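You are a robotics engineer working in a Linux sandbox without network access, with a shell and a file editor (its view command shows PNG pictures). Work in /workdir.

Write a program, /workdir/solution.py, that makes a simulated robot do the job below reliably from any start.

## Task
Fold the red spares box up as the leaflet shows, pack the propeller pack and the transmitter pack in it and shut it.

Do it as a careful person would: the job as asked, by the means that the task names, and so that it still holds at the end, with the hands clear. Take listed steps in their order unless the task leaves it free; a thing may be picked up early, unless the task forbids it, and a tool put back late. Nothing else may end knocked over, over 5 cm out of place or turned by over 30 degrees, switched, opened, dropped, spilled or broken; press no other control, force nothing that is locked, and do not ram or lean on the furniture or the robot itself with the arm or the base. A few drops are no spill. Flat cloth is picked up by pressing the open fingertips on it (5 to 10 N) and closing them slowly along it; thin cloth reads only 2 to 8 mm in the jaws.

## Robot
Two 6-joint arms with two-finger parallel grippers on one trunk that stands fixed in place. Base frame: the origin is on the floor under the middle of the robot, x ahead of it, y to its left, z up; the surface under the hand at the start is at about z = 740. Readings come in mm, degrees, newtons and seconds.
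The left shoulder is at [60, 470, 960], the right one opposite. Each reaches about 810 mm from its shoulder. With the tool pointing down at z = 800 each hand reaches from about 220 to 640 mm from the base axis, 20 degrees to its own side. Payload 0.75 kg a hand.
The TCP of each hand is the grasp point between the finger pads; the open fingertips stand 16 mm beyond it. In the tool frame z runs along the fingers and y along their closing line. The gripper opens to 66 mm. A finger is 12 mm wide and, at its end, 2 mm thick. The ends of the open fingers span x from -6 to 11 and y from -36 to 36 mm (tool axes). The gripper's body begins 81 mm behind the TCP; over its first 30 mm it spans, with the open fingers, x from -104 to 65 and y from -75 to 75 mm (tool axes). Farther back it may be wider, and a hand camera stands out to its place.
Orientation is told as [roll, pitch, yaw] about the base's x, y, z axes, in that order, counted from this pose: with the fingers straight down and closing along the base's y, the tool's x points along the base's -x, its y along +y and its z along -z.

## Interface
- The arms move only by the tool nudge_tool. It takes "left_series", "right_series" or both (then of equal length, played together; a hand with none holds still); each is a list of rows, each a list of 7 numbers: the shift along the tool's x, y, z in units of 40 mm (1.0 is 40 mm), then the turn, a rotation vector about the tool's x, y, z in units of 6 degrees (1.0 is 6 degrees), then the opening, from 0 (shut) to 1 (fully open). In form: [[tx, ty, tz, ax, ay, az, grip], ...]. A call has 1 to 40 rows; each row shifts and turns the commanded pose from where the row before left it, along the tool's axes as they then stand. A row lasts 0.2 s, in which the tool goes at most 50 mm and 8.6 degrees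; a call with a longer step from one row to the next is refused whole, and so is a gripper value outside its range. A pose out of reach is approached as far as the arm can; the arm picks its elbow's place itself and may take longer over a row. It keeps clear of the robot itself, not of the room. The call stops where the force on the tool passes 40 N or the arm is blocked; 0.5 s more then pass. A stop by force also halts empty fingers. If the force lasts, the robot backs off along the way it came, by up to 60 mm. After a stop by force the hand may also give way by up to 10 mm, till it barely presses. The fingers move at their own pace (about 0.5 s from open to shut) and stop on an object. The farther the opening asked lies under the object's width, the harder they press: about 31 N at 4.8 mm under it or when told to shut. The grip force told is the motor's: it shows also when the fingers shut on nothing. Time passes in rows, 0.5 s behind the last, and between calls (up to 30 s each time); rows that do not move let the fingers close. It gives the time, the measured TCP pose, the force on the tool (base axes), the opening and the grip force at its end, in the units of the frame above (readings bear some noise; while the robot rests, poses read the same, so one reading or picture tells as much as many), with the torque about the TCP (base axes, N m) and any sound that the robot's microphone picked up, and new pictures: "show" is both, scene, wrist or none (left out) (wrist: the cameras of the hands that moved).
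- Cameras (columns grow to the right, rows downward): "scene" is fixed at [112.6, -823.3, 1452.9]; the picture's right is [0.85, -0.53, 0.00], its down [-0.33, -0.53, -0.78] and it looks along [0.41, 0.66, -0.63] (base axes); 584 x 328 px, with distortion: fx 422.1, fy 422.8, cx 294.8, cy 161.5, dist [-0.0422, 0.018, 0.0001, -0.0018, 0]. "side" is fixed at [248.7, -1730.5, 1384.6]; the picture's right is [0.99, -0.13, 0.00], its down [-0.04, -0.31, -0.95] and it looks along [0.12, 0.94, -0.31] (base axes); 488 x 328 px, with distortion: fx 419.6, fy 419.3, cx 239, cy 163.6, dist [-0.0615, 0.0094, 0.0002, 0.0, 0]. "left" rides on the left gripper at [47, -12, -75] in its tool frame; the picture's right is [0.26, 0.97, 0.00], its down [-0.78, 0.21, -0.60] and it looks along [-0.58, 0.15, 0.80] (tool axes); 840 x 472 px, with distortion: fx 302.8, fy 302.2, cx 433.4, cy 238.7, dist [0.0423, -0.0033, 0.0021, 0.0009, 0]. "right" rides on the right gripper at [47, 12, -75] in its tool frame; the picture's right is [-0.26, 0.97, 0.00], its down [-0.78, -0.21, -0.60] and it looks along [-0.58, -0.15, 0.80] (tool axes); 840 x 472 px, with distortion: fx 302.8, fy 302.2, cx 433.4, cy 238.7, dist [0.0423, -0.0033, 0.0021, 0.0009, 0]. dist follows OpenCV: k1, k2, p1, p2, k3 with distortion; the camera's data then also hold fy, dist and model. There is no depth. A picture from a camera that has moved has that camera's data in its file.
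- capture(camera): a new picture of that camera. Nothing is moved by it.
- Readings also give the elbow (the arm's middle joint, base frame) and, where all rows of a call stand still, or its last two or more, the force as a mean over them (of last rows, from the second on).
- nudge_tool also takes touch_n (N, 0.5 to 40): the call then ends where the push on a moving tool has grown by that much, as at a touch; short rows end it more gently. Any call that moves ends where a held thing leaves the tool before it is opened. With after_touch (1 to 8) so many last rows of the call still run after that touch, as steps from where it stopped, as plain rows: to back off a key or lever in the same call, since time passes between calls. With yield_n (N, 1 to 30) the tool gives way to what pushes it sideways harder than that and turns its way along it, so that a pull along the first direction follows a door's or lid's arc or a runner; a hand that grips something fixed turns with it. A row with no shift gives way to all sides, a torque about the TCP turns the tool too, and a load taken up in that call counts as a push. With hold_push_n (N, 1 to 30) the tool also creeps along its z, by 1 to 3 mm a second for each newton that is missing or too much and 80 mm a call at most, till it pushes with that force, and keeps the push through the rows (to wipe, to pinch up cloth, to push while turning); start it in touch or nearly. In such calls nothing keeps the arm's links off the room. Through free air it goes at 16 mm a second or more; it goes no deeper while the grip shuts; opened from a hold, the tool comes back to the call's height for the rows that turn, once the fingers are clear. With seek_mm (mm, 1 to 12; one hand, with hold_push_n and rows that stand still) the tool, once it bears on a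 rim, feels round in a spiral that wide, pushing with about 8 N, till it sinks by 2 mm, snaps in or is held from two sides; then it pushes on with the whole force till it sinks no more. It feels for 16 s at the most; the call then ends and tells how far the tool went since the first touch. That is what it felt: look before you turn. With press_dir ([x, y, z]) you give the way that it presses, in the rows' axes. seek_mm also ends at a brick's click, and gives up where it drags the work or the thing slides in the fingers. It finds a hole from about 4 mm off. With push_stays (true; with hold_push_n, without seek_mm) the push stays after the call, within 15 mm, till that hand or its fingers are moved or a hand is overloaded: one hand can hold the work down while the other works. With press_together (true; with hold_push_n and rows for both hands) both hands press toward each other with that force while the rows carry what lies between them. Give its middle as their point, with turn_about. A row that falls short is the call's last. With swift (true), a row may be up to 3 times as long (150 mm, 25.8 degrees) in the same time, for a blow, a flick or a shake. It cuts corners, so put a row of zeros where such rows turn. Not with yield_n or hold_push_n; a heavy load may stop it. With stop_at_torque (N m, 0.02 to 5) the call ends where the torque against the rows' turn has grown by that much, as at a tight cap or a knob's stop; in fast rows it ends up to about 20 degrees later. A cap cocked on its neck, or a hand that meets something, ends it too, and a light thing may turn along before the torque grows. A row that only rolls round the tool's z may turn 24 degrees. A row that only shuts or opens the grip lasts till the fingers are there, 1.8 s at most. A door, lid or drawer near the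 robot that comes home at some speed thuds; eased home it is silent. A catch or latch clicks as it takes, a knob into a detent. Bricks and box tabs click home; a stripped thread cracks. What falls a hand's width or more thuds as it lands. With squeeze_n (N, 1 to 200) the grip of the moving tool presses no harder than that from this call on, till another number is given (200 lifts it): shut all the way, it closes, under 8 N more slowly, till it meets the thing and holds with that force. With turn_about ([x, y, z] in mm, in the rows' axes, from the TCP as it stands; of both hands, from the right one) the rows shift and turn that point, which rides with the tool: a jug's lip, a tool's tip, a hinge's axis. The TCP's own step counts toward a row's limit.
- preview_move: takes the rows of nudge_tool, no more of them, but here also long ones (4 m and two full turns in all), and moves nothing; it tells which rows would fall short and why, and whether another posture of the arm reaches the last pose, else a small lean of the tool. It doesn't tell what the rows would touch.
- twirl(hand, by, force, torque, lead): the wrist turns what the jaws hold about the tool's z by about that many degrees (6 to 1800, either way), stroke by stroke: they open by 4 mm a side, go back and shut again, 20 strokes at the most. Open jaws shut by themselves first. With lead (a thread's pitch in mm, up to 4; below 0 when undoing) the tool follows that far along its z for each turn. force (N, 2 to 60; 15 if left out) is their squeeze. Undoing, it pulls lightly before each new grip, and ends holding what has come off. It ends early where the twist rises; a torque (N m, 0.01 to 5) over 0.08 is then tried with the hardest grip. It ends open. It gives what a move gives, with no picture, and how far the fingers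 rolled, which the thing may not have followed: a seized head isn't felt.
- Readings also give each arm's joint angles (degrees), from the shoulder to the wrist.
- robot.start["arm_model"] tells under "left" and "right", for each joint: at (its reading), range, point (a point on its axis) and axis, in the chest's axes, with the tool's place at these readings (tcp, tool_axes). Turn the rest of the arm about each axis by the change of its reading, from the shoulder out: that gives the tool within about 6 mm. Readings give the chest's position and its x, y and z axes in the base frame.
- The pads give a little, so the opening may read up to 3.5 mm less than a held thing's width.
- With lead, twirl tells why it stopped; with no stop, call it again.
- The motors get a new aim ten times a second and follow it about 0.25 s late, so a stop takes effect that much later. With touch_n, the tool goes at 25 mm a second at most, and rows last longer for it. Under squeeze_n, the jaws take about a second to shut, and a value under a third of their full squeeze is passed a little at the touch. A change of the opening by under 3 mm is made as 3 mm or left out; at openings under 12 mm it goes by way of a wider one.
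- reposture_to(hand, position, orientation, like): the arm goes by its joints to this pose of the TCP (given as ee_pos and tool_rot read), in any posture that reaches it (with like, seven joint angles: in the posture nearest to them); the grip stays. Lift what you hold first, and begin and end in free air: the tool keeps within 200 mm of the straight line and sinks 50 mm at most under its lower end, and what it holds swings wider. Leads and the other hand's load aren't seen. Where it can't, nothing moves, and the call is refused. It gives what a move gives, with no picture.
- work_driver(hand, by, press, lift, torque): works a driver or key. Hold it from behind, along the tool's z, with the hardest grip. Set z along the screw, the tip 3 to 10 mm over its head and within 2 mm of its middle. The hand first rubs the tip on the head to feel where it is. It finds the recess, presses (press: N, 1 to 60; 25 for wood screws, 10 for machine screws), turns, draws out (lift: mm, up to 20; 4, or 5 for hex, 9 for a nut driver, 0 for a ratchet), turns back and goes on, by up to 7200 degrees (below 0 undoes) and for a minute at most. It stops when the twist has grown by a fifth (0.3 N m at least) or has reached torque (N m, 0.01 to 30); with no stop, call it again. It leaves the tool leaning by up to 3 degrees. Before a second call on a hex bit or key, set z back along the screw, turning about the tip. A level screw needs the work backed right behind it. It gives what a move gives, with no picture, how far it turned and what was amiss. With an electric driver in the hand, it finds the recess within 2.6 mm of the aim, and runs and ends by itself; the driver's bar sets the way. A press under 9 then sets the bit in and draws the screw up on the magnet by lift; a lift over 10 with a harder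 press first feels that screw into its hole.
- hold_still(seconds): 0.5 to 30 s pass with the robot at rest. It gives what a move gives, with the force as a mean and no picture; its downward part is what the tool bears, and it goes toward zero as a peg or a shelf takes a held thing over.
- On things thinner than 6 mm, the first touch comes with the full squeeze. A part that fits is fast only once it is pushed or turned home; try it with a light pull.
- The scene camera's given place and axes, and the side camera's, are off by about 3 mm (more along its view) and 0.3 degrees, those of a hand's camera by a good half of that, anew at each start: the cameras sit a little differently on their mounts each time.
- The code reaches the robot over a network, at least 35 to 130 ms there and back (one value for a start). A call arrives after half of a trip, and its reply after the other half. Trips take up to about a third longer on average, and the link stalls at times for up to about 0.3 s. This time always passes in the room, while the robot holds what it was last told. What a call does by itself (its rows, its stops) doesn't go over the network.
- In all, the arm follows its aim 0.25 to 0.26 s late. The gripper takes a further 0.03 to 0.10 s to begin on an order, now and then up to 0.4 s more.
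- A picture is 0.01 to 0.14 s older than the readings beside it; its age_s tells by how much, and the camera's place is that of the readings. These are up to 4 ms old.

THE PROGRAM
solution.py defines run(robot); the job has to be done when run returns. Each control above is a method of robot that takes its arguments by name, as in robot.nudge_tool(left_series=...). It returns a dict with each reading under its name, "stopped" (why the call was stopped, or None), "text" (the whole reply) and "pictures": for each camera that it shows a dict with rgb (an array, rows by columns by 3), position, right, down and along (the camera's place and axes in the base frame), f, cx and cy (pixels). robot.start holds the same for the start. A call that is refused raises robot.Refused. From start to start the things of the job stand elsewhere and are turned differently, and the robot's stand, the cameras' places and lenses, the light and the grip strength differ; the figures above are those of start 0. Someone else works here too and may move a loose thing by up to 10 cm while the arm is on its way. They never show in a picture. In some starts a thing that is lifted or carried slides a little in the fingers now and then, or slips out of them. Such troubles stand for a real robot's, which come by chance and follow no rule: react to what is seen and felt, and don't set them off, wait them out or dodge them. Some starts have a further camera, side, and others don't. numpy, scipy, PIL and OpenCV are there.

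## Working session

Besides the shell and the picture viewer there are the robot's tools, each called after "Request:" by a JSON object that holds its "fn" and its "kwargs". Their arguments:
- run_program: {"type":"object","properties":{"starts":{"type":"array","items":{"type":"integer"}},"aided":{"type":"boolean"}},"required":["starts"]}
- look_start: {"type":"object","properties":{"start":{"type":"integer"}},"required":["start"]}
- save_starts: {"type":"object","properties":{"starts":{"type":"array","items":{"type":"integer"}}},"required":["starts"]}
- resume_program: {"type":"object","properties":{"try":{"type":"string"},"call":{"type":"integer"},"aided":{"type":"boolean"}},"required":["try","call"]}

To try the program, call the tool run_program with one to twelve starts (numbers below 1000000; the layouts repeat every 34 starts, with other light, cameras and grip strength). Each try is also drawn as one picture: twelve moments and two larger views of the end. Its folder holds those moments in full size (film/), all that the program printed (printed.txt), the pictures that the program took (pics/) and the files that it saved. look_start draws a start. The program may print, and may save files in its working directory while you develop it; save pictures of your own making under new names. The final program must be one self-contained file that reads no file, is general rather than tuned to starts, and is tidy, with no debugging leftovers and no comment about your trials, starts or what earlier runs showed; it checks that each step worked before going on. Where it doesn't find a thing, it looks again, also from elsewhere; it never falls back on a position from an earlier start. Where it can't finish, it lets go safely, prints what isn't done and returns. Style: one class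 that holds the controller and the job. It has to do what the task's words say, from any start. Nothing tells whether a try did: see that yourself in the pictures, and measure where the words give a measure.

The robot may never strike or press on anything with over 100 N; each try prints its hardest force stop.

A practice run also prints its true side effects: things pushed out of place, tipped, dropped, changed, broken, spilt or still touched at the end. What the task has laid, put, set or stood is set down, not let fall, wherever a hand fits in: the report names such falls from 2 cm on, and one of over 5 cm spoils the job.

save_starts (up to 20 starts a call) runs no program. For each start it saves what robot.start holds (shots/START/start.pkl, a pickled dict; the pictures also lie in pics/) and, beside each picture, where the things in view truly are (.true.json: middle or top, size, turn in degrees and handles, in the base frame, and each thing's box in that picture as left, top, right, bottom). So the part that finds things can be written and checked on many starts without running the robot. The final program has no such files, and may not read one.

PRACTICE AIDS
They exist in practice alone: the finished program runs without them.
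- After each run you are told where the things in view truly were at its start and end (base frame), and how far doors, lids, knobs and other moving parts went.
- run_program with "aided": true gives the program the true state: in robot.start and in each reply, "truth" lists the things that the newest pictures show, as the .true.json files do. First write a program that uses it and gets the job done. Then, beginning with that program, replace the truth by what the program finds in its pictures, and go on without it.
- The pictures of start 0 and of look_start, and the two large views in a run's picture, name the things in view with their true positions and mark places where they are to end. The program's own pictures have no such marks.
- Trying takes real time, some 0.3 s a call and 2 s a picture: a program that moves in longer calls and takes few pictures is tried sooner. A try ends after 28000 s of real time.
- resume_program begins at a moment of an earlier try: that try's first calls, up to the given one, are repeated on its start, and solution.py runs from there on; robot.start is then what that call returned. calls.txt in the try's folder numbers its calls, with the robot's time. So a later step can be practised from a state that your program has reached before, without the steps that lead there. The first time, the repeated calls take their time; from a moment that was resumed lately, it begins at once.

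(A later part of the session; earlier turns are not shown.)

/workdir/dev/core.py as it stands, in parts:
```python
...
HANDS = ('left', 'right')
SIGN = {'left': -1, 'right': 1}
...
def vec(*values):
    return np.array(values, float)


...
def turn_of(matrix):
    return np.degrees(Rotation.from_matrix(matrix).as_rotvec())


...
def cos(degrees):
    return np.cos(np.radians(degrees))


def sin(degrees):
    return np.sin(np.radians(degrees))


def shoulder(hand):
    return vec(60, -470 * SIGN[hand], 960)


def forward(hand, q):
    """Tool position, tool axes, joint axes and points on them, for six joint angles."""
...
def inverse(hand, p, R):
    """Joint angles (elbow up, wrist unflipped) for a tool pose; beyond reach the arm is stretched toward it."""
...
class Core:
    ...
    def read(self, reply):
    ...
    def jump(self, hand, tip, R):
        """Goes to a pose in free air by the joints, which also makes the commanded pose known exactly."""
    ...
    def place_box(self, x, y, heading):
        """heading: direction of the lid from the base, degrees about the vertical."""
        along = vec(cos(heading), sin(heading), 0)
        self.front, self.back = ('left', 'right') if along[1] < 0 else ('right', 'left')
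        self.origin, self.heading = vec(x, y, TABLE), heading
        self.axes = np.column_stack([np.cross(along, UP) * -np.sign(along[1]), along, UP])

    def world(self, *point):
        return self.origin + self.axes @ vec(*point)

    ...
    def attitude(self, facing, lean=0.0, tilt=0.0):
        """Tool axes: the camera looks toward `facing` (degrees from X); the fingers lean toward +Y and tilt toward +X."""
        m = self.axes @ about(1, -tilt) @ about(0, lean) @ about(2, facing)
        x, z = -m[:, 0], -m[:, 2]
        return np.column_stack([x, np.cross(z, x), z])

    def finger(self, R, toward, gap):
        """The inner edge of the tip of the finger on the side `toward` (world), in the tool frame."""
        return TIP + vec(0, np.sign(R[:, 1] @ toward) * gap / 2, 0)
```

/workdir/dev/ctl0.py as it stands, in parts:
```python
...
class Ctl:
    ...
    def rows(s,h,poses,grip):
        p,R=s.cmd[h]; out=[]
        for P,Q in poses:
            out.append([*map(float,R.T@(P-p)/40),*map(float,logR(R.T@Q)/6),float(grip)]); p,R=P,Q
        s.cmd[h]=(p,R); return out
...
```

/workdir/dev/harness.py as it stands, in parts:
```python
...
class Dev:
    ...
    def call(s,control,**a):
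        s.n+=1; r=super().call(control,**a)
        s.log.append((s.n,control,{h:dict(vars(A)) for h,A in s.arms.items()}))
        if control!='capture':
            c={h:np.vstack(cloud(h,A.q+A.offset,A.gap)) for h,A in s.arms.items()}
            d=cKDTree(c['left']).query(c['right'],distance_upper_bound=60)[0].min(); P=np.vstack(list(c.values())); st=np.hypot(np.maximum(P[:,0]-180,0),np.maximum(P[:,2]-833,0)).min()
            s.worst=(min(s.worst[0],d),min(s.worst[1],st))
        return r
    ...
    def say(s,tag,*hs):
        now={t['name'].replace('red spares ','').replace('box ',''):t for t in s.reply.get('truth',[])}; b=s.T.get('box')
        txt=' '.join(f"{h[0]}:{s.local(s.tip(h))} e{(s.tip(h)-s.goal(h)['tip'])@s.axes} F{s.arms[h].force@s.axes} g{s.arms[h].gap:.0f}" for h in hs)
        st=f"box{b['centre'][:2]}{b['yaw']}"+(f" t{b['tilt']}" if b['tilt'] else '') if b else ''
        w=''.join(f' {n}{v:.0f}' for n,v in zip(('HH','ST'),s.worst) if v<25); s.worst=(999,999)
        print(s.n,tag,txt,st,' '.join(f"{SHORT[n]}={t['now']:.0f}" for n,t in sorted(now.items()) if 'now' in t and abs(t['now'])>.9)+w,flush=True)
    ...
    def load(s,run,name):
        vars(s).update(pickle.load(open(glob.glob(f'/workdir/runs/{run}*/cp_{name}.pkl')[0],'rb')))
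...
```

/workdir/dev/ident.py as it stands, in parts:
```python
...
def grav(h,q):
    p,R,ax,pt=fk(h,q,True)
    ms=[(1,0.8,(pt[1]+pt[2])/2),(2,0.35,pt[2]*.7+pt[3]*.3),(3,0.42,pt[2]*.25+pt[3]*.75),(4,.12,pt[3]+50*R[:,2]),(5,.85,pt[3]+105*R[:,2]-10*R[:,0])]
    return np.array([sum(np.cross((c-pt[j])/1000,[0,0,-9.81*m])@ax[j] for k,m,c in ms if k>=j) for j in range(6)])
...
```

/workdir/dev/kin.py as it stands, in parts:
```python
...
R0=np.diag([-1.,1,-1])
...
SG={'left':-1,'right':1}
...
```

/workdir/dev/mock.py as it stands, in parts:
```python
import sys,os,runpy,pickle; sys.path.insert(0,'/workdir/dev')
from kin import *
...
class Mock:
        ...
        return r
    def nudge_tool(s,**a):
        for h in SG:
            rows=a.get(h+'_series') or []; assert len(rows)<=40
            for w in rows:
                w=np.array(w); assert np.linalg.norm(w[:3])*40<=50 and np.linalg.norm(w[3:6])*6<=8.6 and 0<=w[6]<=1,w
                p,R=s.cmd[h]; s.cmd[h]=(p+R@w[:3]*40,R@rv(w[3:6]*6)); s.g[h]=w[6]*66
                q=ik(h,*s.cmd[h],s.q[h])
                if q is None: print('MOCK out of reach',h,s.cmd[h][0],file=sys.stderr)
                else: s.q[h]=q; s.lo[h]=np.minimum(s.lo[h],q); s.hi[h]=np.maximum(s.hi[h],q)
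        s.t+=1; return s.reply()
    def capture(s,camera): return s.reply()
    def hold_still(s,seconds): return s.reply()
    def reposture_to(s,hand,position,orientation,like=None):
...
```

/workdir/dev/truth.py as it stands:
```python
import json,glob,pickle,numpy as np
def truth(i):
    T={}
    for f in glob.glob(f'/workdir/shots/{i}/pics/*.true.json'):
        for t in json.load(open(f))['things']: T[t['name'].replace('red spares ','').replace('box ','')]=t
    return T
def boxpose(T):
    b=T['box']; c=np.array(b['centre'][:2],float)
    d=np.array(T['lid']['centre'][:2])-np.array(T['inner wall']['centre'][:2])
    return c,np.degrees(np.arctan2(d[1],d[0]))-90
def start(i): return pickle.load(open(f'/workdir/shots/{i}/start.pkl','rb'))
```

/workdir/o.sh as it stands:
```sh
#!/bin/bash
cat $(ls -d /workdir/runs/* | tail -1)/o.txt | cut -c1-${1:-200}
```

```bash
cd /workdir; cat > solution.py <<'E'
import sys; sys.path.insert(0,'/workdir/dev')
from harness import *
class J(Dev,Core):
    def raw(s,qs,step=1.0,settle=2):
        n=int(np.ceil(max(np.abs(qs[h]-s.qc[h]).max() for h in qs)/step)); rows={h:[] for h in qs}
        for h in qs:
            for t in list(np.linspace(0,1,n+1)[1:])+[1]*settle:
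                p,R=forward(h,s.qc[h]+(qs[h]-s.qc[h])*t)[:2]; p0,R0=s.arms[h].command; s.arms[h].command=(p,R)
                rows[h].append([*(R0.T@(p-p0)/40).tolist(),*(turn_of(R0.T@R)/6).tolist(),1.0])
        for k in range(0,len(rows[h]),40): s.call('nudge_tool',**{h+'_series':rows[h][k:k+40] for h in qs})
        for h in qs: s.D.append((h,qs[h],qs[h]-s.qc[h],step,s.arms[h].q.copy(),s.arms[h].force.copy())); s.qc[h]=qs[h]
def run(robot):
    s=J(robot); s.place_box(380,0,-90); s.D=[]; rng=np.random.default_rng(1)
    s.jump('left',s.world(0,-200,170),s.attitude(90,25)); s.jump('right',s.world(0,200,170),s.attitude(-90,-25))
    s.qc={h:inverse(h,*s.arms[h].command) for h in HANDS}
    for k in range(14):
        d=330+250*(k%7)/6; az=rng.uniform(25,50) if d>480 else rng.uniform(20,50); lean=rng.uniform(0,35); z=rng.uniform(-10,50)
        if d>480: az=rng.uniform(38,44); lean=rng.uniform(0,8)
        qs={}
        for h in HANDS:
            f=-SIGN[h]; R=s.attitude(f*(90+(k%3)*40),f*lean); w=shoulder(h)+vec(d*cos(az),-f*d*sin(az),z+70); qs[h]=inverse(h,w+199.8*R[:,2],R)
        s.raw(qs,step=3)
        sg=rng.choice([-1,1],6)
        for a,st in ((2.5,1),(-2.5,1),(2.5,.3),(-2.5,.3)): s.raw({h:qs[h]+a*sg*[.6,.8,1,1,1,1] for h in HANDS},step=st)
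    pickle.dump(s.D,open('D.pkl','wb')); s.say('done')
    s.raw({'left':inverse('left',s.world(0,-200,170),s.attitude(90,25)),'right':inverse('right',s.world(0,200,170),s.attitude(-90,-25))},step=3)
    for lean in (0,20):
      for z in (0,10,20):
        R=s.attitude(-90,-lean,-7); at=s.finger(R,vec(-1,0,0),66); p0,R0=s.arms['right'].command; rows=[]
        for x in range(260,170,-5):
            p=vec(x,0,740+z)-R@at; rows.append([*(R0.T@(p-p0)/40).tolist(),*(turn_of(R0.T@R)/6).tolist(),1.0]); p0,R0=p,R
        r=robot.preview_move(right_series=rows); print(lean,z,r['text'][:330].replace('\n',' | '))
E
sed -i 's/    def hold_still/    def preview_move(s,**a): return {"text":""}\n    def hold_still/' dev/mock.py; python3 dev/mock.py 17; cat /tmp/mock/o.txt
```

```text
72 done  box[361.0, -15.0]180.0  HH0
0 0 
0 10 
0 20 
20 0 
20 10 
20 20 ok left [ 23.   5.  36.  -2.  33. -97.] [ 46.  57. 126.  53.  87.  36.]
ok right [ 23.   5.  36.  -2.  33. -97.] [ 62.  57. 126.  53.  87.  62.]
```

```bash
cd /workdir; python3 - <<'E'
s=open('solution.py').read()
a=s.index("        d=330+250"); b=s.index("            f=-SIGN[h]")
s=s[:a]+"""        qs={}
        for h in HANDS:
            d=330+250*((k%7) if h=='left' else 6-k%7)/6; az=rng.uniform(15,35); lean=rng.uniform(0,25); z=rng.uniform(-10,50)
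            if d>480: az=rng.uniform(44,50); lean=rng.uniform(0,8)
"""+s[b:]
open('solution.py','w').write(s)
E
python3 dev/mock.py 17; head -1 /tmp/mock/o.txt
```

```text
72 done  box[361.0, -15.0]180.0 ok left [ 14.   3.  38.  -2.  37. -94.] [ 51.  58. 126.  37.  86.  40.]
ok right [ 14.   7.  36.  -2.  39. -85.] [ 62.  58. 126.  30.  84.  62.]
```

Request:
{"fn": "run_program", "kwargs": {"starts": [17,3,10], "aided": true}}

```text
start 17: the program ran to its end; ended at 262 s after 79 calls; force stops 0; side effects: none; picture: runs/017_start17/film.png
truly, at the start (base frame, mm): red spares box middle [361.0, -15.0, 741.0], turned 180.0 degrees; propeller pack middle [392.0, 272.0, 749.0], turned -150.0 degrees; red spares box inside top [361.0, -17.0, 743.0], turned 180.0 degrees; transmitter pack middle [654.0, 157.0, 749.0], turned 97.0 degrees; red spares box right side middle [249.0, -15.0, 741.0], turned to 0.0 degrees (shut 90.0, open 0.0); red spares box right back ear middle [249.0, -122.0, 741.0], turned to 0.0 degrees (shut 90.0, open 0.0); red spares box back wall middle [361.0, -122.0, 741.0], turned to -0.0 degrees (shut 90.0, open 0.0); red spares box right front ear middle [249.0, 93.0, 741.0], turned to -0.0 degrees (shut 90.0, open 0.0); red spares box front wall middle [361.0, 92.0, 741.0], turned to -0.0 degrees (shut 90.0, open 0.0); red spares box right lid wing middle [259.0, -227.0, 741.0], turned to 0.0 degrees (shut 90.0, open 0.0); red spares box lid middle [361.0, -224.0, 741.0], turned to 0.0 degrees (shut 90.0, open 0.0); red spares box wall top middle [361.0, 121.0, 741.0], turned to -0.0 degrees (shut 90.0, open 0.0); red spares box left side middle [473.0, -15.0, 741.0], turned to 0.0 degrees (shut 90.0, open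 0.0); red spares box left back ear middle [473.0, -122.0, 741.0], turned to 0.0 degrees (shut 90.0, open 0.0); red spares box inner wall middle [361.0, 150.0, 741.0], turned to -0.0 degrees (shut 90.0, open 0.0); red spares box left front ear middle [473.0, 92.0, 741.0], turned to -0.0 degrees (shut 90.0, open 0.0)
truly, at the end (base frame, mm): red spares box middle [361.0, -15.0, 741.0], turned 180.0 degrees; propeller pack middle [392.0, 272.0, 749.0], turned -150.0 degrees; red spares box inside top [361.0, -17.0, 743.0], turned 180.0 degrees; transmitter pack middle [654.0, 157.0, 749.0], turned 97.0 degrees; red spares box lid middle [361.0, -224.0, 741.0], turned to 0.0 degrees (shut 90.0, open 0.0); red spares box inner wall middle [361.0, 150.0, 741.0], turned to -0.0 degrees (shut 90.0, open 0.0); red spares box wall top middle [361.0, 121.0, 741.0], turned to -0.0 degrees (shut 90.0, open 0.0); red spares box back wall middle [361.0, -122.0, 741.0], turned to -0.0 degrees (shut 90.0, open 0.0); red spares box left lid wing middle [462.0, -228.0, 741.0], turned to 0.0 degrees (shut 90.0, open 0.0); red spares box front wall middle [361.0, 92.0, 741.0], turned to -0.0 degrees (shut 90.0, open 0.0); red spares box lid flap middle [361.0, -322.0, 741.0], turned to 0.0 degrees (shut 90.0, open 0.0); red spares box right lid wing middle [259.0, -227.0, 741.0], turned to 0.0 degrees (shut 90.0, open 0.0); red spares box left back ear middle [473.0, -122.0, 741.0], turned to 0.0 degrees (shut 90.0, open 0.0); red spares box left front ear middle [473.0, 92.0, 741.0], turned to -0.0 degrees (shut 90.0, open 0.0); red spares box right back ear middle [249.0, -122.0, 741.0], turned to 0.0 degrees (shut 90.0, open 0.0); red spares box right front ear middle [249.0,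 93.0, 741.0], turned to -0.0 degrees (shut 90.0, open 0.0)
truly, parts that move: red spares box right side turns from 90 (shut) to 0 (open) degrees: 0 at the start, 0 to 0 on the way, 0 at the end; red spares box right back ear turns from 90 (shut) to 0 (open) degrees: 0 at the start, 0 to 0 on the way, 0 at the end; red spares box back wall turns from 90 (shut) to 0 (open) degrees: -0 at the start, -0 to -0 on the way, -0 at the end; red spares box right front ear turns from 90 (shut) to 0 (open) degrees: -0 at the start, -0 to -0 on the way, -0 at the end; red spares box front wall turns from 90 (shut) to 0 (open) degrees: -0 at the start, -0 to -0 on the way, -0 at the end; red spares box right lid wing turns from 90 (shut) to 0 (open) degrees: 0 at the start, 0 to 0 on the way, 0 at the end; red spares box lid turns from 90 (shut) to 0 (open) degrees: 0 at the start, 0 to 0 on the way, 0 at the end; red spares box wall top turns from 90 (shut) to 0 (open) degrees: -0 at the start, -0 to -0 on the way, -0 at the end

start 3: the program ran to its end; ended at 260 s after 79 calls; force stops 0; side effects: none; picture: runs/017_start3/film.png
truly, at the start (base frame, mm): red spares box middle [403.0, -62.0, 741.0], turned 159.0 degrees; propeller pack middle [376.0, 247.0, 749.0], turned -141.0 degrees; red spares box inside top [402.0, -64.0, 743.0], turned 159.0 degrees; transmitter pack middle [662.0, 207.0, 749.0], turned -172.0 degrees; red spares box back wall middle [364.0, -162.0, 741.0], turned to -0.0 degrees (shut 90.0, open 0.0); red spares box right back ear middle [259.0, -121.0, 741.0], turned to 0.0 degrees (shut 90.0, open 0.0); red spares box right side middle [298.0, -21.0, 741.0], turned to 0.0 degrees (shut 90.0, open 0.0); red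 spares box lid middle [327.0, -257.0, 741.0], turned to 0.0 degrees (shut 90.0, open 0.0); red spares box right lid wing middle [231.0, -223.0, 741.0], turned to 0.0 degrees (shut 90.0, open 0.0); red spares box front wall middle [442.0, 38.0, 741.0], turned to -0.0 degrees (shut 90.0, open 0.0); red spares box left back ear middle [468.0, -202.0, 741.0], turned to 0.0 degrees (shut 90.0, open 0.0); red spares box left side middle [507.0, -103.0, 741.0], turned to 0.0 degrees (shut 90.0, open 0.0); red spares box right front ear middle [337.0, 79.0, 741.0], turned to -0.0 degrees (shut 90.0, open 0.0); red spares box wall top middle [452.0, 65.0, 741.0], turned to -0.0 degrees (shut 90.0, open 0.0); red spares box left lid wing middle [420.0, -297.0, 741.0], turned to 0.0 degrees (shut 90.0, open 0.0); red spares box inner wall middle [463.0, 91.0, 741.0], turned to -0.0 degrees (shut 90.0, open 0.0)
truly, at the end (base frame, mm): red spares box middle [403.0, -62.0, 741.0], turned 159.0 degrees; propeller pack middle [376.0, 247.0, 749.0], turned -141.0 degrees; red spares box inside top [402.0, -64.0, 743.0], turned 159.0 degrees; transmitter pack middle [662.0, 207.0, 749.0], turned -172.0 degrees; red spares box back wall middle [364.0, -162.0, 741.0], turned to -0.0 degrees (shut 90.0, open 0.0); red spares box lid middle [327.0, -257.0, 741.0], turned to 0.0 degrees (shut 90.0, open 0.0); red spares box left back ear middle [468.0, -202.0, 741.0], turned to 0.0 degrees (shut 90.0, open 0.0); red spares box left lid wing middle [420.0, -297.0, 741.0], turned to 0.0 degrees (shut 90.0, open 0.0); red spares box right front ear middle [337.0, 79.0, 741.0], turned to -0.0 degrees (shut 90.0, open 0.0); red spares box inner wall middle [463.0, 91.0, 741.0], turned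 to -0.0 degrees (shut 90.0, open 0.0); red spares box wall top middle [452.0, 65.0, 741.0], turned to -0.0 degrees (shut 90.0, open 0.0); red spares box right back ear middle [259.0, -121.0, 741.0], turned to 0.0 degrees (shut 90.0, open 0.0); red spares box right lid wing middle [231.0, -223.0, 741.0], turned to 0.0 degrees (shut 90.0, open 0.0); red spares box front wall middle [442.0, 38.0, 741.0], turned to -0.0 degrees (shut 90.0, open 0.0); red spares box left side middle [507.0, -103.0, 741.0], turned to 0.0 degrees (shut 90.0, open 0.0); red spares box lid flap middle [291.0, -348.0, 741.0], turned to 0.0 degrees (shut 90.0, open 0.0)
truly, parts that move: red spares box back wall turns from 90 (shut) to 0 (open) degrees: -0 at the start, -0 to -0 on the way, -0 at the end; red spares box right back ear turns from 90 (shut) to 0 (open) degrees: 0 at the start, 0 to 0 on the way, 0 at the end; red spares box right side turns from 90 (shut) to 0 (open) degrees: 0 at the start, 0 to 0 on the way, 0 at the end; red spares box lid turns from 90 (shut) to 0 (open) degrees: 0 at the start, 0 to 0 on the way, 0 at the end; red spares box right lid wing turns from 90 (shut) to 0 (open) degrees: 0 at the start, 0 to 0 on the way, 0 at the end; red spares box front wall turns from 90 (shut) to 0 (open) degrees: -0 at the start, -0 to -0 on the way, -0 at the end; red spares box left back ear turns from 90 (shut) to 0 (open) degrees: 0 at the start, 0 to 0 on the way, 0 at the end; red spares box left side turns from 90 (shut) to 0 (open) degrees: 0 at the start, 0 to 0 on the way, 0 at the end

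start 10: the program ran to its end; ended at 259 s after 79 calls; force stops 0; side effects: none; picture: runs/017_start10/film.png
truly, at the start (base frame, mm): red spares box middle [341.0, -106.0, 741.0], turned 168.0 degrees; propeller pack middle [345.0, 148.0, 749.0], turned -171.0 degrees; red spares box inside top [340.0, -108.0, 743.0], turned 168.0 degrees; transmitter pack middle [516.0, 170.0, 749.0], turned 66.0 degrees; red spares box back wall middle [319.0, -211.0, 741.0], turned to -0.0 degrees (shut 90.0, open 0.0); red spares box left back ear middle [428.0, -234.0, 741.0], turned to 0.0 degrees (shut 90.0, open 0.0); red spares box left side middle [450.0, -129.0, 741.0], turned to 0.0 degrees (shut 90.0, open 0.0); red spares box inner wall middle [375.0, 55.0, 741.0], turned to -0.0 degrees (shut 90.0, open 0.0); red spares box wall top middle [369.0, 27.0, 741.0], turned to -0.0 degrees (shut 90.0, open 0.0); red spares box lid middle [297.0, -311.0, 741.0], turned to -0.0 degrees (shut 90.0, open 0.0); red spares box left lid wing middle [396.0, -335.0, 741.0], turned to 0.0 degrees (shut 90.0, open 0.0); red spares box right back ear middle [209.0, -188.0, 741.0], turned to 0.0 degrees (shut 90.0, open 0.0); red spares box front wall middle [363.0, -1.0, 741.0], turned to -0.0 degrees (shut 90.0, open 0.0); red spares box right side middle [231.0, -83.0, 741.0], turned to -0.0 degrees (shut 90.0, open 0.0); red spares box left front ear middle [473.0, -24.0, 741.0], turned to -0.0 degrees (shut 90.0, open 0.0); leaflet middle [672.0, -197.0, 873.0], turned -88.0 degrees
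truly, at the end (base frame, mm): red spares box middle [341.0, -106.0, 741.0], turned 168.0 degrees; propeller pack middle [345.0, 148.0, 749.0], turned -171.0 degrees; red spares box inside top [340.0, -108.0, 743.0], turned 168.0 degrees; transmitter pack middle [516.0, 170.0, 749.0], turned 66.0 degrees; red spares box back wall middle [319.0, -211.0, 741.0], turned to -0.0 degrees (shut 90.0, open 0.0); red spares box left back ear middle [428.0, -234.0, 741.0], turned to 0.0 degrees (shut 90.0, open 0.0); red spares box left side middle [450.0, -129.0, 741.0], turned to 0.0 degrees (shut 90.0, open 0.0); red spares box left lid wing middle [396.0, -335.0, 741.0], turned to 0.0 degrees (shut 90.0, open 0.0); red spares box lid middle [297.0, -311.0, 741.0], turned to -0.0 degrees (shut 90.0, open 0.0); red spares box inner wall middle [375.0, 55.0, 741.0], turned to -0.0 degrees (shut 90.0, open 0.0); red spares box wall top middle [369.0, 27.0, 741.0], turned to -0.0 degrees (shut 90.0, open 0.0); red spares box right back ear middle [209.0, -188.0, 741.0], turned to 0.0 degrees (shut 90.0, open 0.0); red spares box right side middle [231.0, -83.0, 741.0], turned to -0.0 degrees (shut 90.0, open 0.0); red spares box front wall middle [363.0, -1.0, 741.0], turned to -0.0 degrees (shut 90.0, open 0.0); red spares box right lid wing middle [197.0, -293.0, 741.0], turned to 0.0 degrees (shut 90.0, open 0.0); red spares box left front ear middle [473.0, -24.0, 741.0], turned to -0.0 degrees (shut 90.0, open 0.0)
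truly, parts that move: red spares box back wall turns from 90 (shut) to 0 (open) degrees: -0 at the start, -0 to -0 on the way, -0 at the end; red spares box left back ear turns from 90 (shut) to 0 (open) degrees: 0 at the start, 0 to 0 on the way, 0 at the end; red spares box left side turns from 90 (shut) to 0 (open) degrees: 0 at the start, 0 to 0 on the way, 0 at the end; red spares box inner wall turns from 90 (shut) to 0 (open) degrees: -0 at the start, -0 to -0 on the way, -0 at the end; red spares box wall top turns from 90 (shut) to 0 (open) degrees: -0 at the start, -0 to -0 on the way, -0 at the end; red spares box lid turns from 90 (shut) to 0 (open) degrees: -0 at the start, -0 to -0 on the way, -0 at the end; red spares box left lid wing turns from 90 (shut) to 0 (open) degrees: 0 at the start, 0 to 0 on the way, 0 at the end; red spares box right back ear turns from 90 (shut) to 0 (open) degrees: 0 at the start, 0 to 0 on the way, 0 at the end
```

```bash
cd /workdir; ./o.sh 360; cat > dev/ident2.py <<'E'
import sys,glob; sys.path.insert(0,'/workdir/dev')
from core import *
import pickle
np.set_printoptions(suppress=True,precision=2,linewidth=200)
exec(open('dev/ident.py').read().split('for h in SG')[0])
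for f in sorted(glob.glob('runs/*/D.pkl')):
  D=pickle.load(open(f,'rb'))
  for h in HANDS:
    E=[d for d in D if d[0]==h and d[3]<2]; e=np.array([d[1]-d[4] for d in E]); sg=np.sign([d[2] for d in E]); G=np.array([grav(h,d[1]) for d in E]); fast=np.array([d[3]>.5 for d in E])
    out=''
    for j in range(6):
        A=np.c_[sg[:,j],np.ones(len(E))]
        if j in(1,2,4): A=np.c_[A,G[:,j]-G[:,j].mean(),sg[:,j]*(G[:,j]-G[:,j].mean()),sg[:,j]*fast]
        c=np.linalg.lstsq(A,e[:,j],rcond=None)[0]; out+=f' |{j} {c} r{np.std(e[:,j]-A@c):.2f}'
    print(f[5:-6],h[0],G.mean(0)[[1,2]],out)
E
python3 dev/ident2.py
```

```text
72 done  box[403.0, -62.0]159.0 
0 0 right hand would fall short: row 8, 9, 10, 11, 12, 13, 14, 15, 16, 17, 18 (row 8: the arm would meet the robot's body; short by 6.0 mm and 0.0 degrees; no clear posture reaches the last pose from here)
0 10 right hand would fall short: row 11, 12, 13, 14, 15, 16, 17, 18 (row 11: the arm would meet the robot's body; short by 6.0 mm and 0.0 degrees; no clear posture reaches the last pose from here)
0 20 right hand would fall short: row 11, 12, 13, 14, 15, 16, 17, 18 (row 11: the arm would meet the robot's body; short by 5.0 mm and 0.0 degrees; no clear posture reaches the last pose from here)
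20 0 right hand would fall short: row 8, 9, 10, 11, 12, 13, 14, 15, 16, 17, 18 (row 8: the arm would meet the robot's body; short by 7.0 mm and 0.0 degrees; no clear posture reaches the last pose from here)
20 10 right hand would fall short: row 8, 9, 10, 11, 12, 13, 14, 15, 16, 17, 18 (row 8: the arm would meet the robot's body; short by 6.0 mm and 0.0 degrees; no clear posture reaches the last pose from here)
20 20 right hand would fall short: row 11, 12, 13, 14, 15, 16, 17, 18 (row 11: the arm would meet the robot's body; short by 5.0 mm and 0.0 degrees; no clear posture reaches the last pose from here)
017_start10 l [7.75  3.735]  |0 [0.109 0.104] r0.11 |1 [ 1.182 -1.413 -0.147  0.07  -0.108] r0.20 |2 [ 0.486 -0.325 -0.005 -0.044 -0.132] r0.31 |3 [0.172 0.151] r0.19 |4 [ 0.259 -0.045 -0.529 -0.338 -0.045] r0.24 |5 [0.203 0.013] r0.21
017_start10 r [7.749 3.694]  |0 [0.143 0.038] r0.12 |1 [ 1.177 -1.277 -0.199  0.084 -0.062] r0.25 |2 [ 0.422 -0.283  0.076  0.096 -0.022] r0.33 |3 [0.109 0.051] r0.16 |4 [ 0.223 -0.124 -0.411 -0.095 -0.002] r0.26 |5 [ 0.195 -0.052] r0.20
017_start17 l [7.75  3.735]  |0 [0.094 0.076] r0.10 |1 [ 1.185 -1.386 -0.171  0.092 -0.1  ] r0.16 |2 [ 0.343 -0.367  0.002 -0.236  0.044] r0.26 |3 [0.173 0.169] r0.16 |4 [ 0.272  0.015 -0.573  0.257 -0.097] r0.20 |5 [ 0.159 -0.03 ] r0.19
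017_start17 r [7.749 3.694]  |0 [0.157 0.047] r0.12 |1 [ 1.066 -1.241 -0.177  0.105 -0.057] r0.19 |2 [ 0.4   -0.342 -0.196  0.036 -0.062] r0.28 |3 [0.145 0.059] r0.17 |4 [ 0.268 -0.052 -0.844  1.027 -0.084] r0.25 |5 [ 0.195 -0.003] r0.19
017_start3 l [7.75  3.735]  |0 [0.129 0.114] r0.11 |1 [ 1.109 -1.393 -0.157  0.082 -0.036] r0.16 |2 [ 0.321 -0.371 -0.097 -0.118  0.028] r0.23 |3 [0.159 0.113] r0.15 |4 [ 0.252 -0.029 -0.223 -0.793  0.014] r0.15 |5 [0.177 0.06 ] r0.22
017_start3 r [7.749 3.694]  |0 [0.168 0.031] r0.13 |1 [ 1.124 -1.223 -0.195  0.07  -0.089] r0.19 |2 [ 0.364 -0.296  0.091 -0.003  0.064] r0.25 |3 [0.148 0.102] r0.18 |4 [ 0.168 -0.107  0.006  0.754  0.05 ] r0.22 |5 [ 0.143 -0.045] r0.23
```

```bash
cd /workdir; cat > /tmp/a.py <<'E'
import sys,glob; sys.path.insert(0,'/workdir/dev')
from core import *
import pickle
np.set_printoptions(suppress=True,precision=2,linewidth=200)
exec(open('dev/ident.py').read().split('for h in SG')[0])
Rs=[]
for f in sorted(glob.glob('runs/017*/D.pkl')):
    D=pickle.load(open(f,'rb')); h='left'
    E=[d for d in D if d[0]==h and d[3]<2]; e=np.array([d[1]-d[4] for d in E]); sg=np.sign([d[2] for d in E]); G=np.array([grav(h,d[1]) for d in E])
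    m=sg*[.12,0,.38,.16,.22,.18]; m[:,1]=sg[:,1]*(.45+.085*G[:,1])-.175*G[:,1]; m[:,2]-=.33
    Rs.append(e-m)
for k in range(20): print(sg[k].astype(int),Rs[0][k],Rs[1][k],Rs[2][k][:3])
print(np.corrcoef(Rs[0].T).round(2))
E
python3 /tmp/a.py
```

```text
[ 1  1 -1 -1  1  1] [ 0.002  0.216 -0.174  0.467 -0.034 -0.49 ] [ 0.048 -0.219  0.222 -0.016 -0.172 -0.151] [-0.099  0.067 -0.289]
[-1 -1  1  1 -1 -1] [ 0.044  0.028 -0.084 -0.154  0.073  0.335] [-0.019  0.01  -0.016  0.037  0.206  0.017] [ 0.014  0.124 -0.083]
[ 1  1 -1 -1  1  1] [ 0.046 -0.162  0.015  0.197  0.05  -0.268] [-0.031  0.061 -0.236  0.039  0.268 -0.113] [ 0.081  0.005 -0.036]
[-1 -1  1  1 -1 -1] [-0.072 -0.145  0.338  0.554 -0.283 -0.149] [ 0.004 -0.112  0.219  0.305 -0.028 -0.124] [-0.053 -0.111  0.286]
[ 1 -1 -1  1 -1 -1] [-0.113  0.008 -0.15  -0.166 -0.082  0.127] [-0.129 -0.061 -0.065  0.311 -0.104 -0.217] [0.06  0.073 0.037]
[-1  1  1 -1  1  1] [ 0.046  0.004 -0.049 -0.145  0.106  0.316] [ 0.102 -0.021  0.085  0.088  0.087  0.225] [-0.116  0.013 -0.195]
[ 1 -1 -1  1 -1 -1] [-0.059 -0.161 -0.091  0.225  0.107 -0.163] [-0.048 -0.233  0.3    0.193 -0.139 -0.074] [ 0.035 -0.002  0.084]
[-1  1  1 -1  1  1] [ 0.143 -0.203 -0.071  0.045  0.002 -0.02 ] [ 0.167 -0.012  0.014  0.38   0.105 -0.396] [-0.04  -0.256  0.135]
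[-1  1 -1 -1 -1  1] [ 0.128 -0.278  0.278 -0.063 -0.438  0.078] [-0.176 -0.144  0.15   0.346 -0.134 -0.162] [ 0.103 -0.1    0.087]
[ 1 -1  1  1  1 -1] [ 0.1   -0.294  0.418  0.571 -0.126 -0.189] [ 0.07  -0.365  0.216 -0.005  0.057  0.313] [-0.009 -0.147  0.172]
[-1  1 -1 -1 -1  1] [ 0.252  0.012 -0.169 -0.139 -0.104  0.5  ] [-0.114 -0.222  0.416  0.386 -0.456 -0.139] [ 0.07  -0.227  0.161]
[ 1 -1  1  1  1 -1] [ 0.064 -0.271  0.324  0.417  0.078 -0.153] [-0.137 -0.105  0.025  0.243  0.279  0.043] [ 0.225 -0.149  0.017]
[-1 -1 -1  1  1  1] [-0.144  0.064  0.185  0.275  0.032  0.186] [-0.073  0.114 -0.018  0.366 -0.255 -0.339] [-0.014 -0.163 -0.049]
[ 1  1  1 -1 -1 -1] [ 0.013 -0.266  0.321  0.058  0.096  0.158] [ 0.175 -0.085  0.121 -0.133 -0.01   0.137] [ 0.181 -0.168  0.17 ]
[-1 -1 -1  1  1  1] [ 0.104 -0.316  0.153  0.188 -0.295  0.179] [ 0.185 -0.215  0.255  0.321 -0.553  0.132] [ 0.092 -0.162  0.194]
[ 1  1  1 -1 -1 -1] [ 0.24   0.078 -0.286  0.077  0.199  0.321] [-0.     0.008 -0.083  0.224  0.061  0.074] [ 0.175 -0.235  0.143]
[-1  1  1  1  1 -1] [ 0.193 -0.118  0.248  0.336 -0.032  0.153] [ 0.111 -0.298  0.199 -0.006  0.177  0.117] [ 0.189 -0.245 -0.127]
[ 1 -1 -1 -1 -1  1] [ 0.017 -0.321  0.454  0.292 -0.404 -0.025] [-0.078 -0.294  0.258  0.41  -0.131 -0.17 ] [ 0.214 -0.145 -0.069]
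[-1  1  1  1  1 -1] [-0.087 -0.131 -0.207  0.022  0.117  0.102] [ 0.177 -0.009 -0.107  0.023 -0.01   0.155] [ 0.116  0.139 -0.583]
[ 1 -1 -1 -1 -1  1] [ 0.016 -0.171  0.134  0.295 -0.334 -0.027] [ 0.059 -0.228  0.032  0.19  -0.178 -0.037] [ 0.147 -0.26   0.411]
[[ 1.    0.14 -0.07 -0.3  -0.09  0.33]
 [ 0.14  1.   -0.62 -0.15  0.4   0.31]
 [-0.07 -0.62  1.    0.28 -0.77 -0.17]
 [-0.3  -0.15  0.28  1.   -0.1  -0.6 ]
 [-0.09  0.4  -0.77 -0.1   1.    0.03]
 [ 0.33  0.31 -0.17 -0.6   0.03  1.  ]]
```

```bash
cd /workdir && ls && cat dev/core.py
```

```text
dev
m.py
o.sh
pics
runs
shots
solution.py
start0
view
import numpy as np
import cv2
from types import SimpleNamespace
from scipy.spatial.transform import Rotation

HANDS = ('left', 'right')
SIGN = {'left': -1, 'right': 1}
TABLE = 740.0
UP = np.array([0.0, 0.0, 1.0])
DOWN_POSE = np.diag([-1.0, 1.0, -1.0])
PLAY = np.array([.14, .92, .45, .22, .2, .22])        # joint friction over stiffness, degrees
STIFF = np.array([250, 265, 230, 60, 60, 30.0])       # joint stiffness, N m per radian
TIP = np.array([2.3, 0.0, 16.8])                      # middle of the fingertips, tool frame


def vec(*values):
    return np.array(values, float)


def unit(v):
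    return v / np.linalg.norm(v)


def turn(vector):
    """Rotation matrix of a rotation vector in degrees."""
    return cv2.Rodrigues(np.radians(np.asarray(vector, float)))[0]


def turn_of(matrix):
    return np.degrees(Rotation.from_matrix(matrix).as_rotvec())


def about(axis, degrees):
    return turn(np.eye(3)[axis] * degrees)


def cos(degrees):
    return np.cos(np.radians(degrees))


def sin(degrees):
    return np.sin(np.radians(degrees))


def shoulder(hand):
    return vec(60, -470 * SIGN[hand], 960)


def forward(hand, q):
    """Tool position, tool axes, joint axes and points on them, for six joint angles."""
    s, base = SIGN[hand], shoulder(hand)
    a = about(2, s * q[0])
    b = a @ about(1, q[1])
    c = b @ about(1, q[2] - 90)
    d = c @ about(0, s * q[3])
    e = d @ about(1, q[4])
    f = e @ about(0, s * q[5])
    elbow = base + b @ [60, 0, 300]
    wrist = elbow + c @ [300, 0, 0]
    axes = np.array([s * UP, a[:, 1], a[:, 1], s * c[:, 0], d[:, 1], s * e[:, 0]])
    return wrist + 199.8 * f[:, 0], f @ about(1, 90), axes, np.array([base, base, elbow, wrist, wrist, wrist])


def inverse(hand, p, R):
    """Joint angles (elbow up, wrist unflipped) for a tool pose; beyond reach the arm is stretched toward it."""
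    s, w = SIGN[hand], p - 199.8 * R[:, 2] - shoulder(hand)
    upper, flat = np.hypot(60, 300), np.hypot(w[0], w[1])
    span = min(np.hypot(flat, w[2]), 603)
    rise = np.arctan2(w[2], flat) + np.arccos((upper ** 2 + span ** 2 - 300 ** 2) / (2 * upper * span))
    fore = np.degrees(np.arctan2(w[2] - upper * np.sin(rise), flat - upper * np.cos(rise)))
    q0 = np.degrees(np.arctan2(w[1], w[0]))
    q1 = 90 - np.degrees(rise + np.arctan2(60, 300))
    m = (about(2, q0) @ about(1, -fore)).T @ R @ about(1, -90)
    q3, q4, q5 = np.degrees([np.arctan2(m[1, 0], -m[2, 0]), np.arccos(np.clip(m[0, 0], -1, 1)),
                             np.arctan2(m[0, 1], m[0, 2])])
    return vec(s * q0, q1, 90 - q1 - fore, s * q3, q4, s * q5)


class Core:
    def __init__(self, robot):
        self.robot = robot
        self.arms = {h: SimpleNamespace(offset=np.zeros(6), trim=np.zeros(6), push=np.zeros(3), at=TIP)
                     for h in HANDS}
        self.read(robot.start)
        for hand in HANDS:
            self.anchor(hand)
            self.arms[hand].grip = self.arms[hand].gap

    # ---- arms ----

    def call(self, control, **arguments):
        self.read(getattr(self.robot, control)(**arguments))
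        return self.reply

    def read(self, reply):
        self.reply = reply
        for hand, arm in self.arms.items():
            if hand + '_ee_pos' in reply:
                axes = Rotation.from_euler('xyz', reply[hand + '_tool_rot'], degrees=True).as_matrix() @ DOWN_POSE
                arm.read = (np.array(reply[hand + '_ee_pos'], float), axes)
                arm.q = inverse(hand, *arm.read)
                arm.gap = reply[hand + '_finger_gap']
                arm.force = np.array(reply[hand + '_contact_force'], float)

    def anchor(self, hand):
        """Takes the pose as read for the commanded one, as it is at the start and after a stop."""
        arm = self.arms[hand]
        arm.command, arm.aim, arm.push, arm.heading = arm.read, arm.q.copy(), np.zeros(3), np.zeros(6)

    def pose(self, hand):
        arm = self.arms[hand]
        return forward(hand, arm.q + arm.offset)[:2]

    def tip(self, hand):
        p, R = self.pose(hand)
        return p + R @ self.arms[hand].at

    def goal(self, hand):
        arm = self.arms[hand]
        p, R = forward(hand, arm.aim + arm.offset)[:2]
        return dict(tip=p + R @ arm.at, R=R, at=arm.at, gap=arm.grip, push=arm.push)

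    def command_for(self, hand, q, heading, push, at):
        """The pose to command so that soft, sticky joints come to rest at q and exert push."""
        p, R, axes, points = forward(hand, q)
        torque = np.einsum('ij,ij->i', axes, np.cross(p + R @ at - points, push)) / 1000
        reach = np.hypot(*(points[3] - points[0])[:2])
        sag = vec(0, -0.0023 * reach, -0.25, 0, 0, 0)
        return forward(hand, q + sag + self.arms[hand].trim + heading * PLAY + np.degrees(torque / STIFF))[:2]

    def row(self, hand, goal, moving=True):
        arm = self.arms[hand]
        q = inverse(hand, goal['tip'] - goal['R'] @ goal['at'], goal['R']) - arm.offset
        weight = np.clip(np.abs(q - arm.aim) / 0.04, 0, 1)
        arm.heading = arm.heading * (1 - weight) + weight * np.sign(q - arm.aim)
        arm.aim, arm.grip, arm.push, arm.at = q, goal['gap'], goal['push'], goal['at']
        p0, R0 = arm.command
        p, R = arm.command = self.command_for(hand, q, arm.heading * moving, arm.push, arm.at)
        return [*(R0.T @ (p - p0) / 40).tolist(), *(turn_of(R0.T @ R) / 6).tolist(), float(np.clip(arm.grip / 66, 0, 1))]

    def move(self, plans, step=25.0, twist=5.0, rest=True, free=False, **options):
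        """Takes each hand through its waypoints; False if the robot stopped on the way.

        A waypoint sets any of: tip (where the point `at` of the tool is to be), R (tool axes), gap (opening)
        and push (the force to exert). With free, the remaining error trims the sag model.
        """
        plans = {h: p if isinstance(p, list) else [p] for h, p in plans.items()}
        now = {h: self.goal(h) for h in plans}
        rows = {h: [] for h in plans}
        for k in range(max(map(len, plans.values()))):
            then = {h: {**now[h], **(plans[h][k] if k < len(plans[h]) else {})} for h in plans}
            count = 1
            for h in plans:
                a, b = now[h], then[h]
                count = max(count, np.linalg.norm(b['tip'] - a['tip']) / step, np.linalg.norm(b['push'] - a['push']) / 4,
                            np.linalg.norm(turn_of(a['R'].T @ b['R'])) / twist)
            for t in np.linspace(0, 1, int(np.ceil(count)) + 1)[1:]:
                for h in plans:
                    a, b = now[h], then[h]
                    goal = {key: a[key] + (b[key] - a[key]) * t for key in ('tip', 'at', 'gap', 'push')}
                    rows[h].append(self.row(h, dict(goal, R=a['R'] @ turn(turn_of(a['R'].T @ b['R']) * t))))
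            now = then
        for moving in (True, True, False) if rest else ():
            for h in plans:
                rows[h].append(self.row(h, now[h], moving))
        for k in range(0, len(rows[h]), 40):
            if self.call('nudge_tool', **{h + '_series': rows[h][k:k + 40] for h in plans}, **options)['stopped']:
                for h in HANDS:
                    self.anchor(h)
                return False
        for h in plans if free else ():
            arm = self.arms[h]
            arm.trim += np.clip(0.7 * (arm.aim - arm.q), -0.5, 0.5)
        return True

    def jump(self, hand, tip, R):
        """Goes to a pose in free air by the joints, which also makes the commanded pose known exactly."""
        arm = self.arms[hand]
        q = inverse(hand, tip - R @ TIP, R) - arm.offset
        p, Q = self.command_for(hand, q, 0, np.zeros(3), TIP)
        self.call('reposture_to', hand=hand, position=p.tolist(), like=[*q[:2].tolist(), 0.0, *q[2:].tolist()],
                  orientation=Rotation.from_matrix(Q @ DOWN_POSE).as_euler('xyz', degrees=True).tolist())
        arm.command, arm.aim, arm.push, arm.heading, arm.at = (p, Q), q, np.zeros(3), np.zeros(6), TIP

    # ---- the box's frame: X toward the robot, Y toward the lid, Z up from the table ----

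    def place_box(self, x, y, heading):
        """heading: direction of the lid from the base, degrees about the vertical."""
        along = vec(cos(heading), sin(heading), 0)
        self.front, self.back = ('left', 'right') if along[1] < 0 else ('right', 'left')
        self.origin, self.heading = vec(x, y, TABLE), heading
        self.axes = np.column_stack([np.cross(along, UP) * -np.sign(along[1]), along, UP])

    def world(self, *point):
        return self.origin + self.axes @ vec(*point)

    def local(self, point):
        return (point - self.origin) @ self.axes

    def attitude(self, facing, lean=0.0, tilt=0.0):
        """Tool axes: the camera looks toward `facing` (degrees from X); the fingers lean toward +Y and tilt toward +X."""
        m = self.axes @ about(1, -tilt) @ about(0, lean) @ about(2, facing)
        x, z = -m[:, 0], -m[:, 2]
        return np.column_stack([x, np.cross(z, x), z])

    def finger(self, R, toward, gap):
        """The inner edge of the tip of the finger on the side `toward` (world), in the tool frame."""
        return TIP + vec(0, np.sign(R[:, 1] @ toward) * gap / 2, 0)
```

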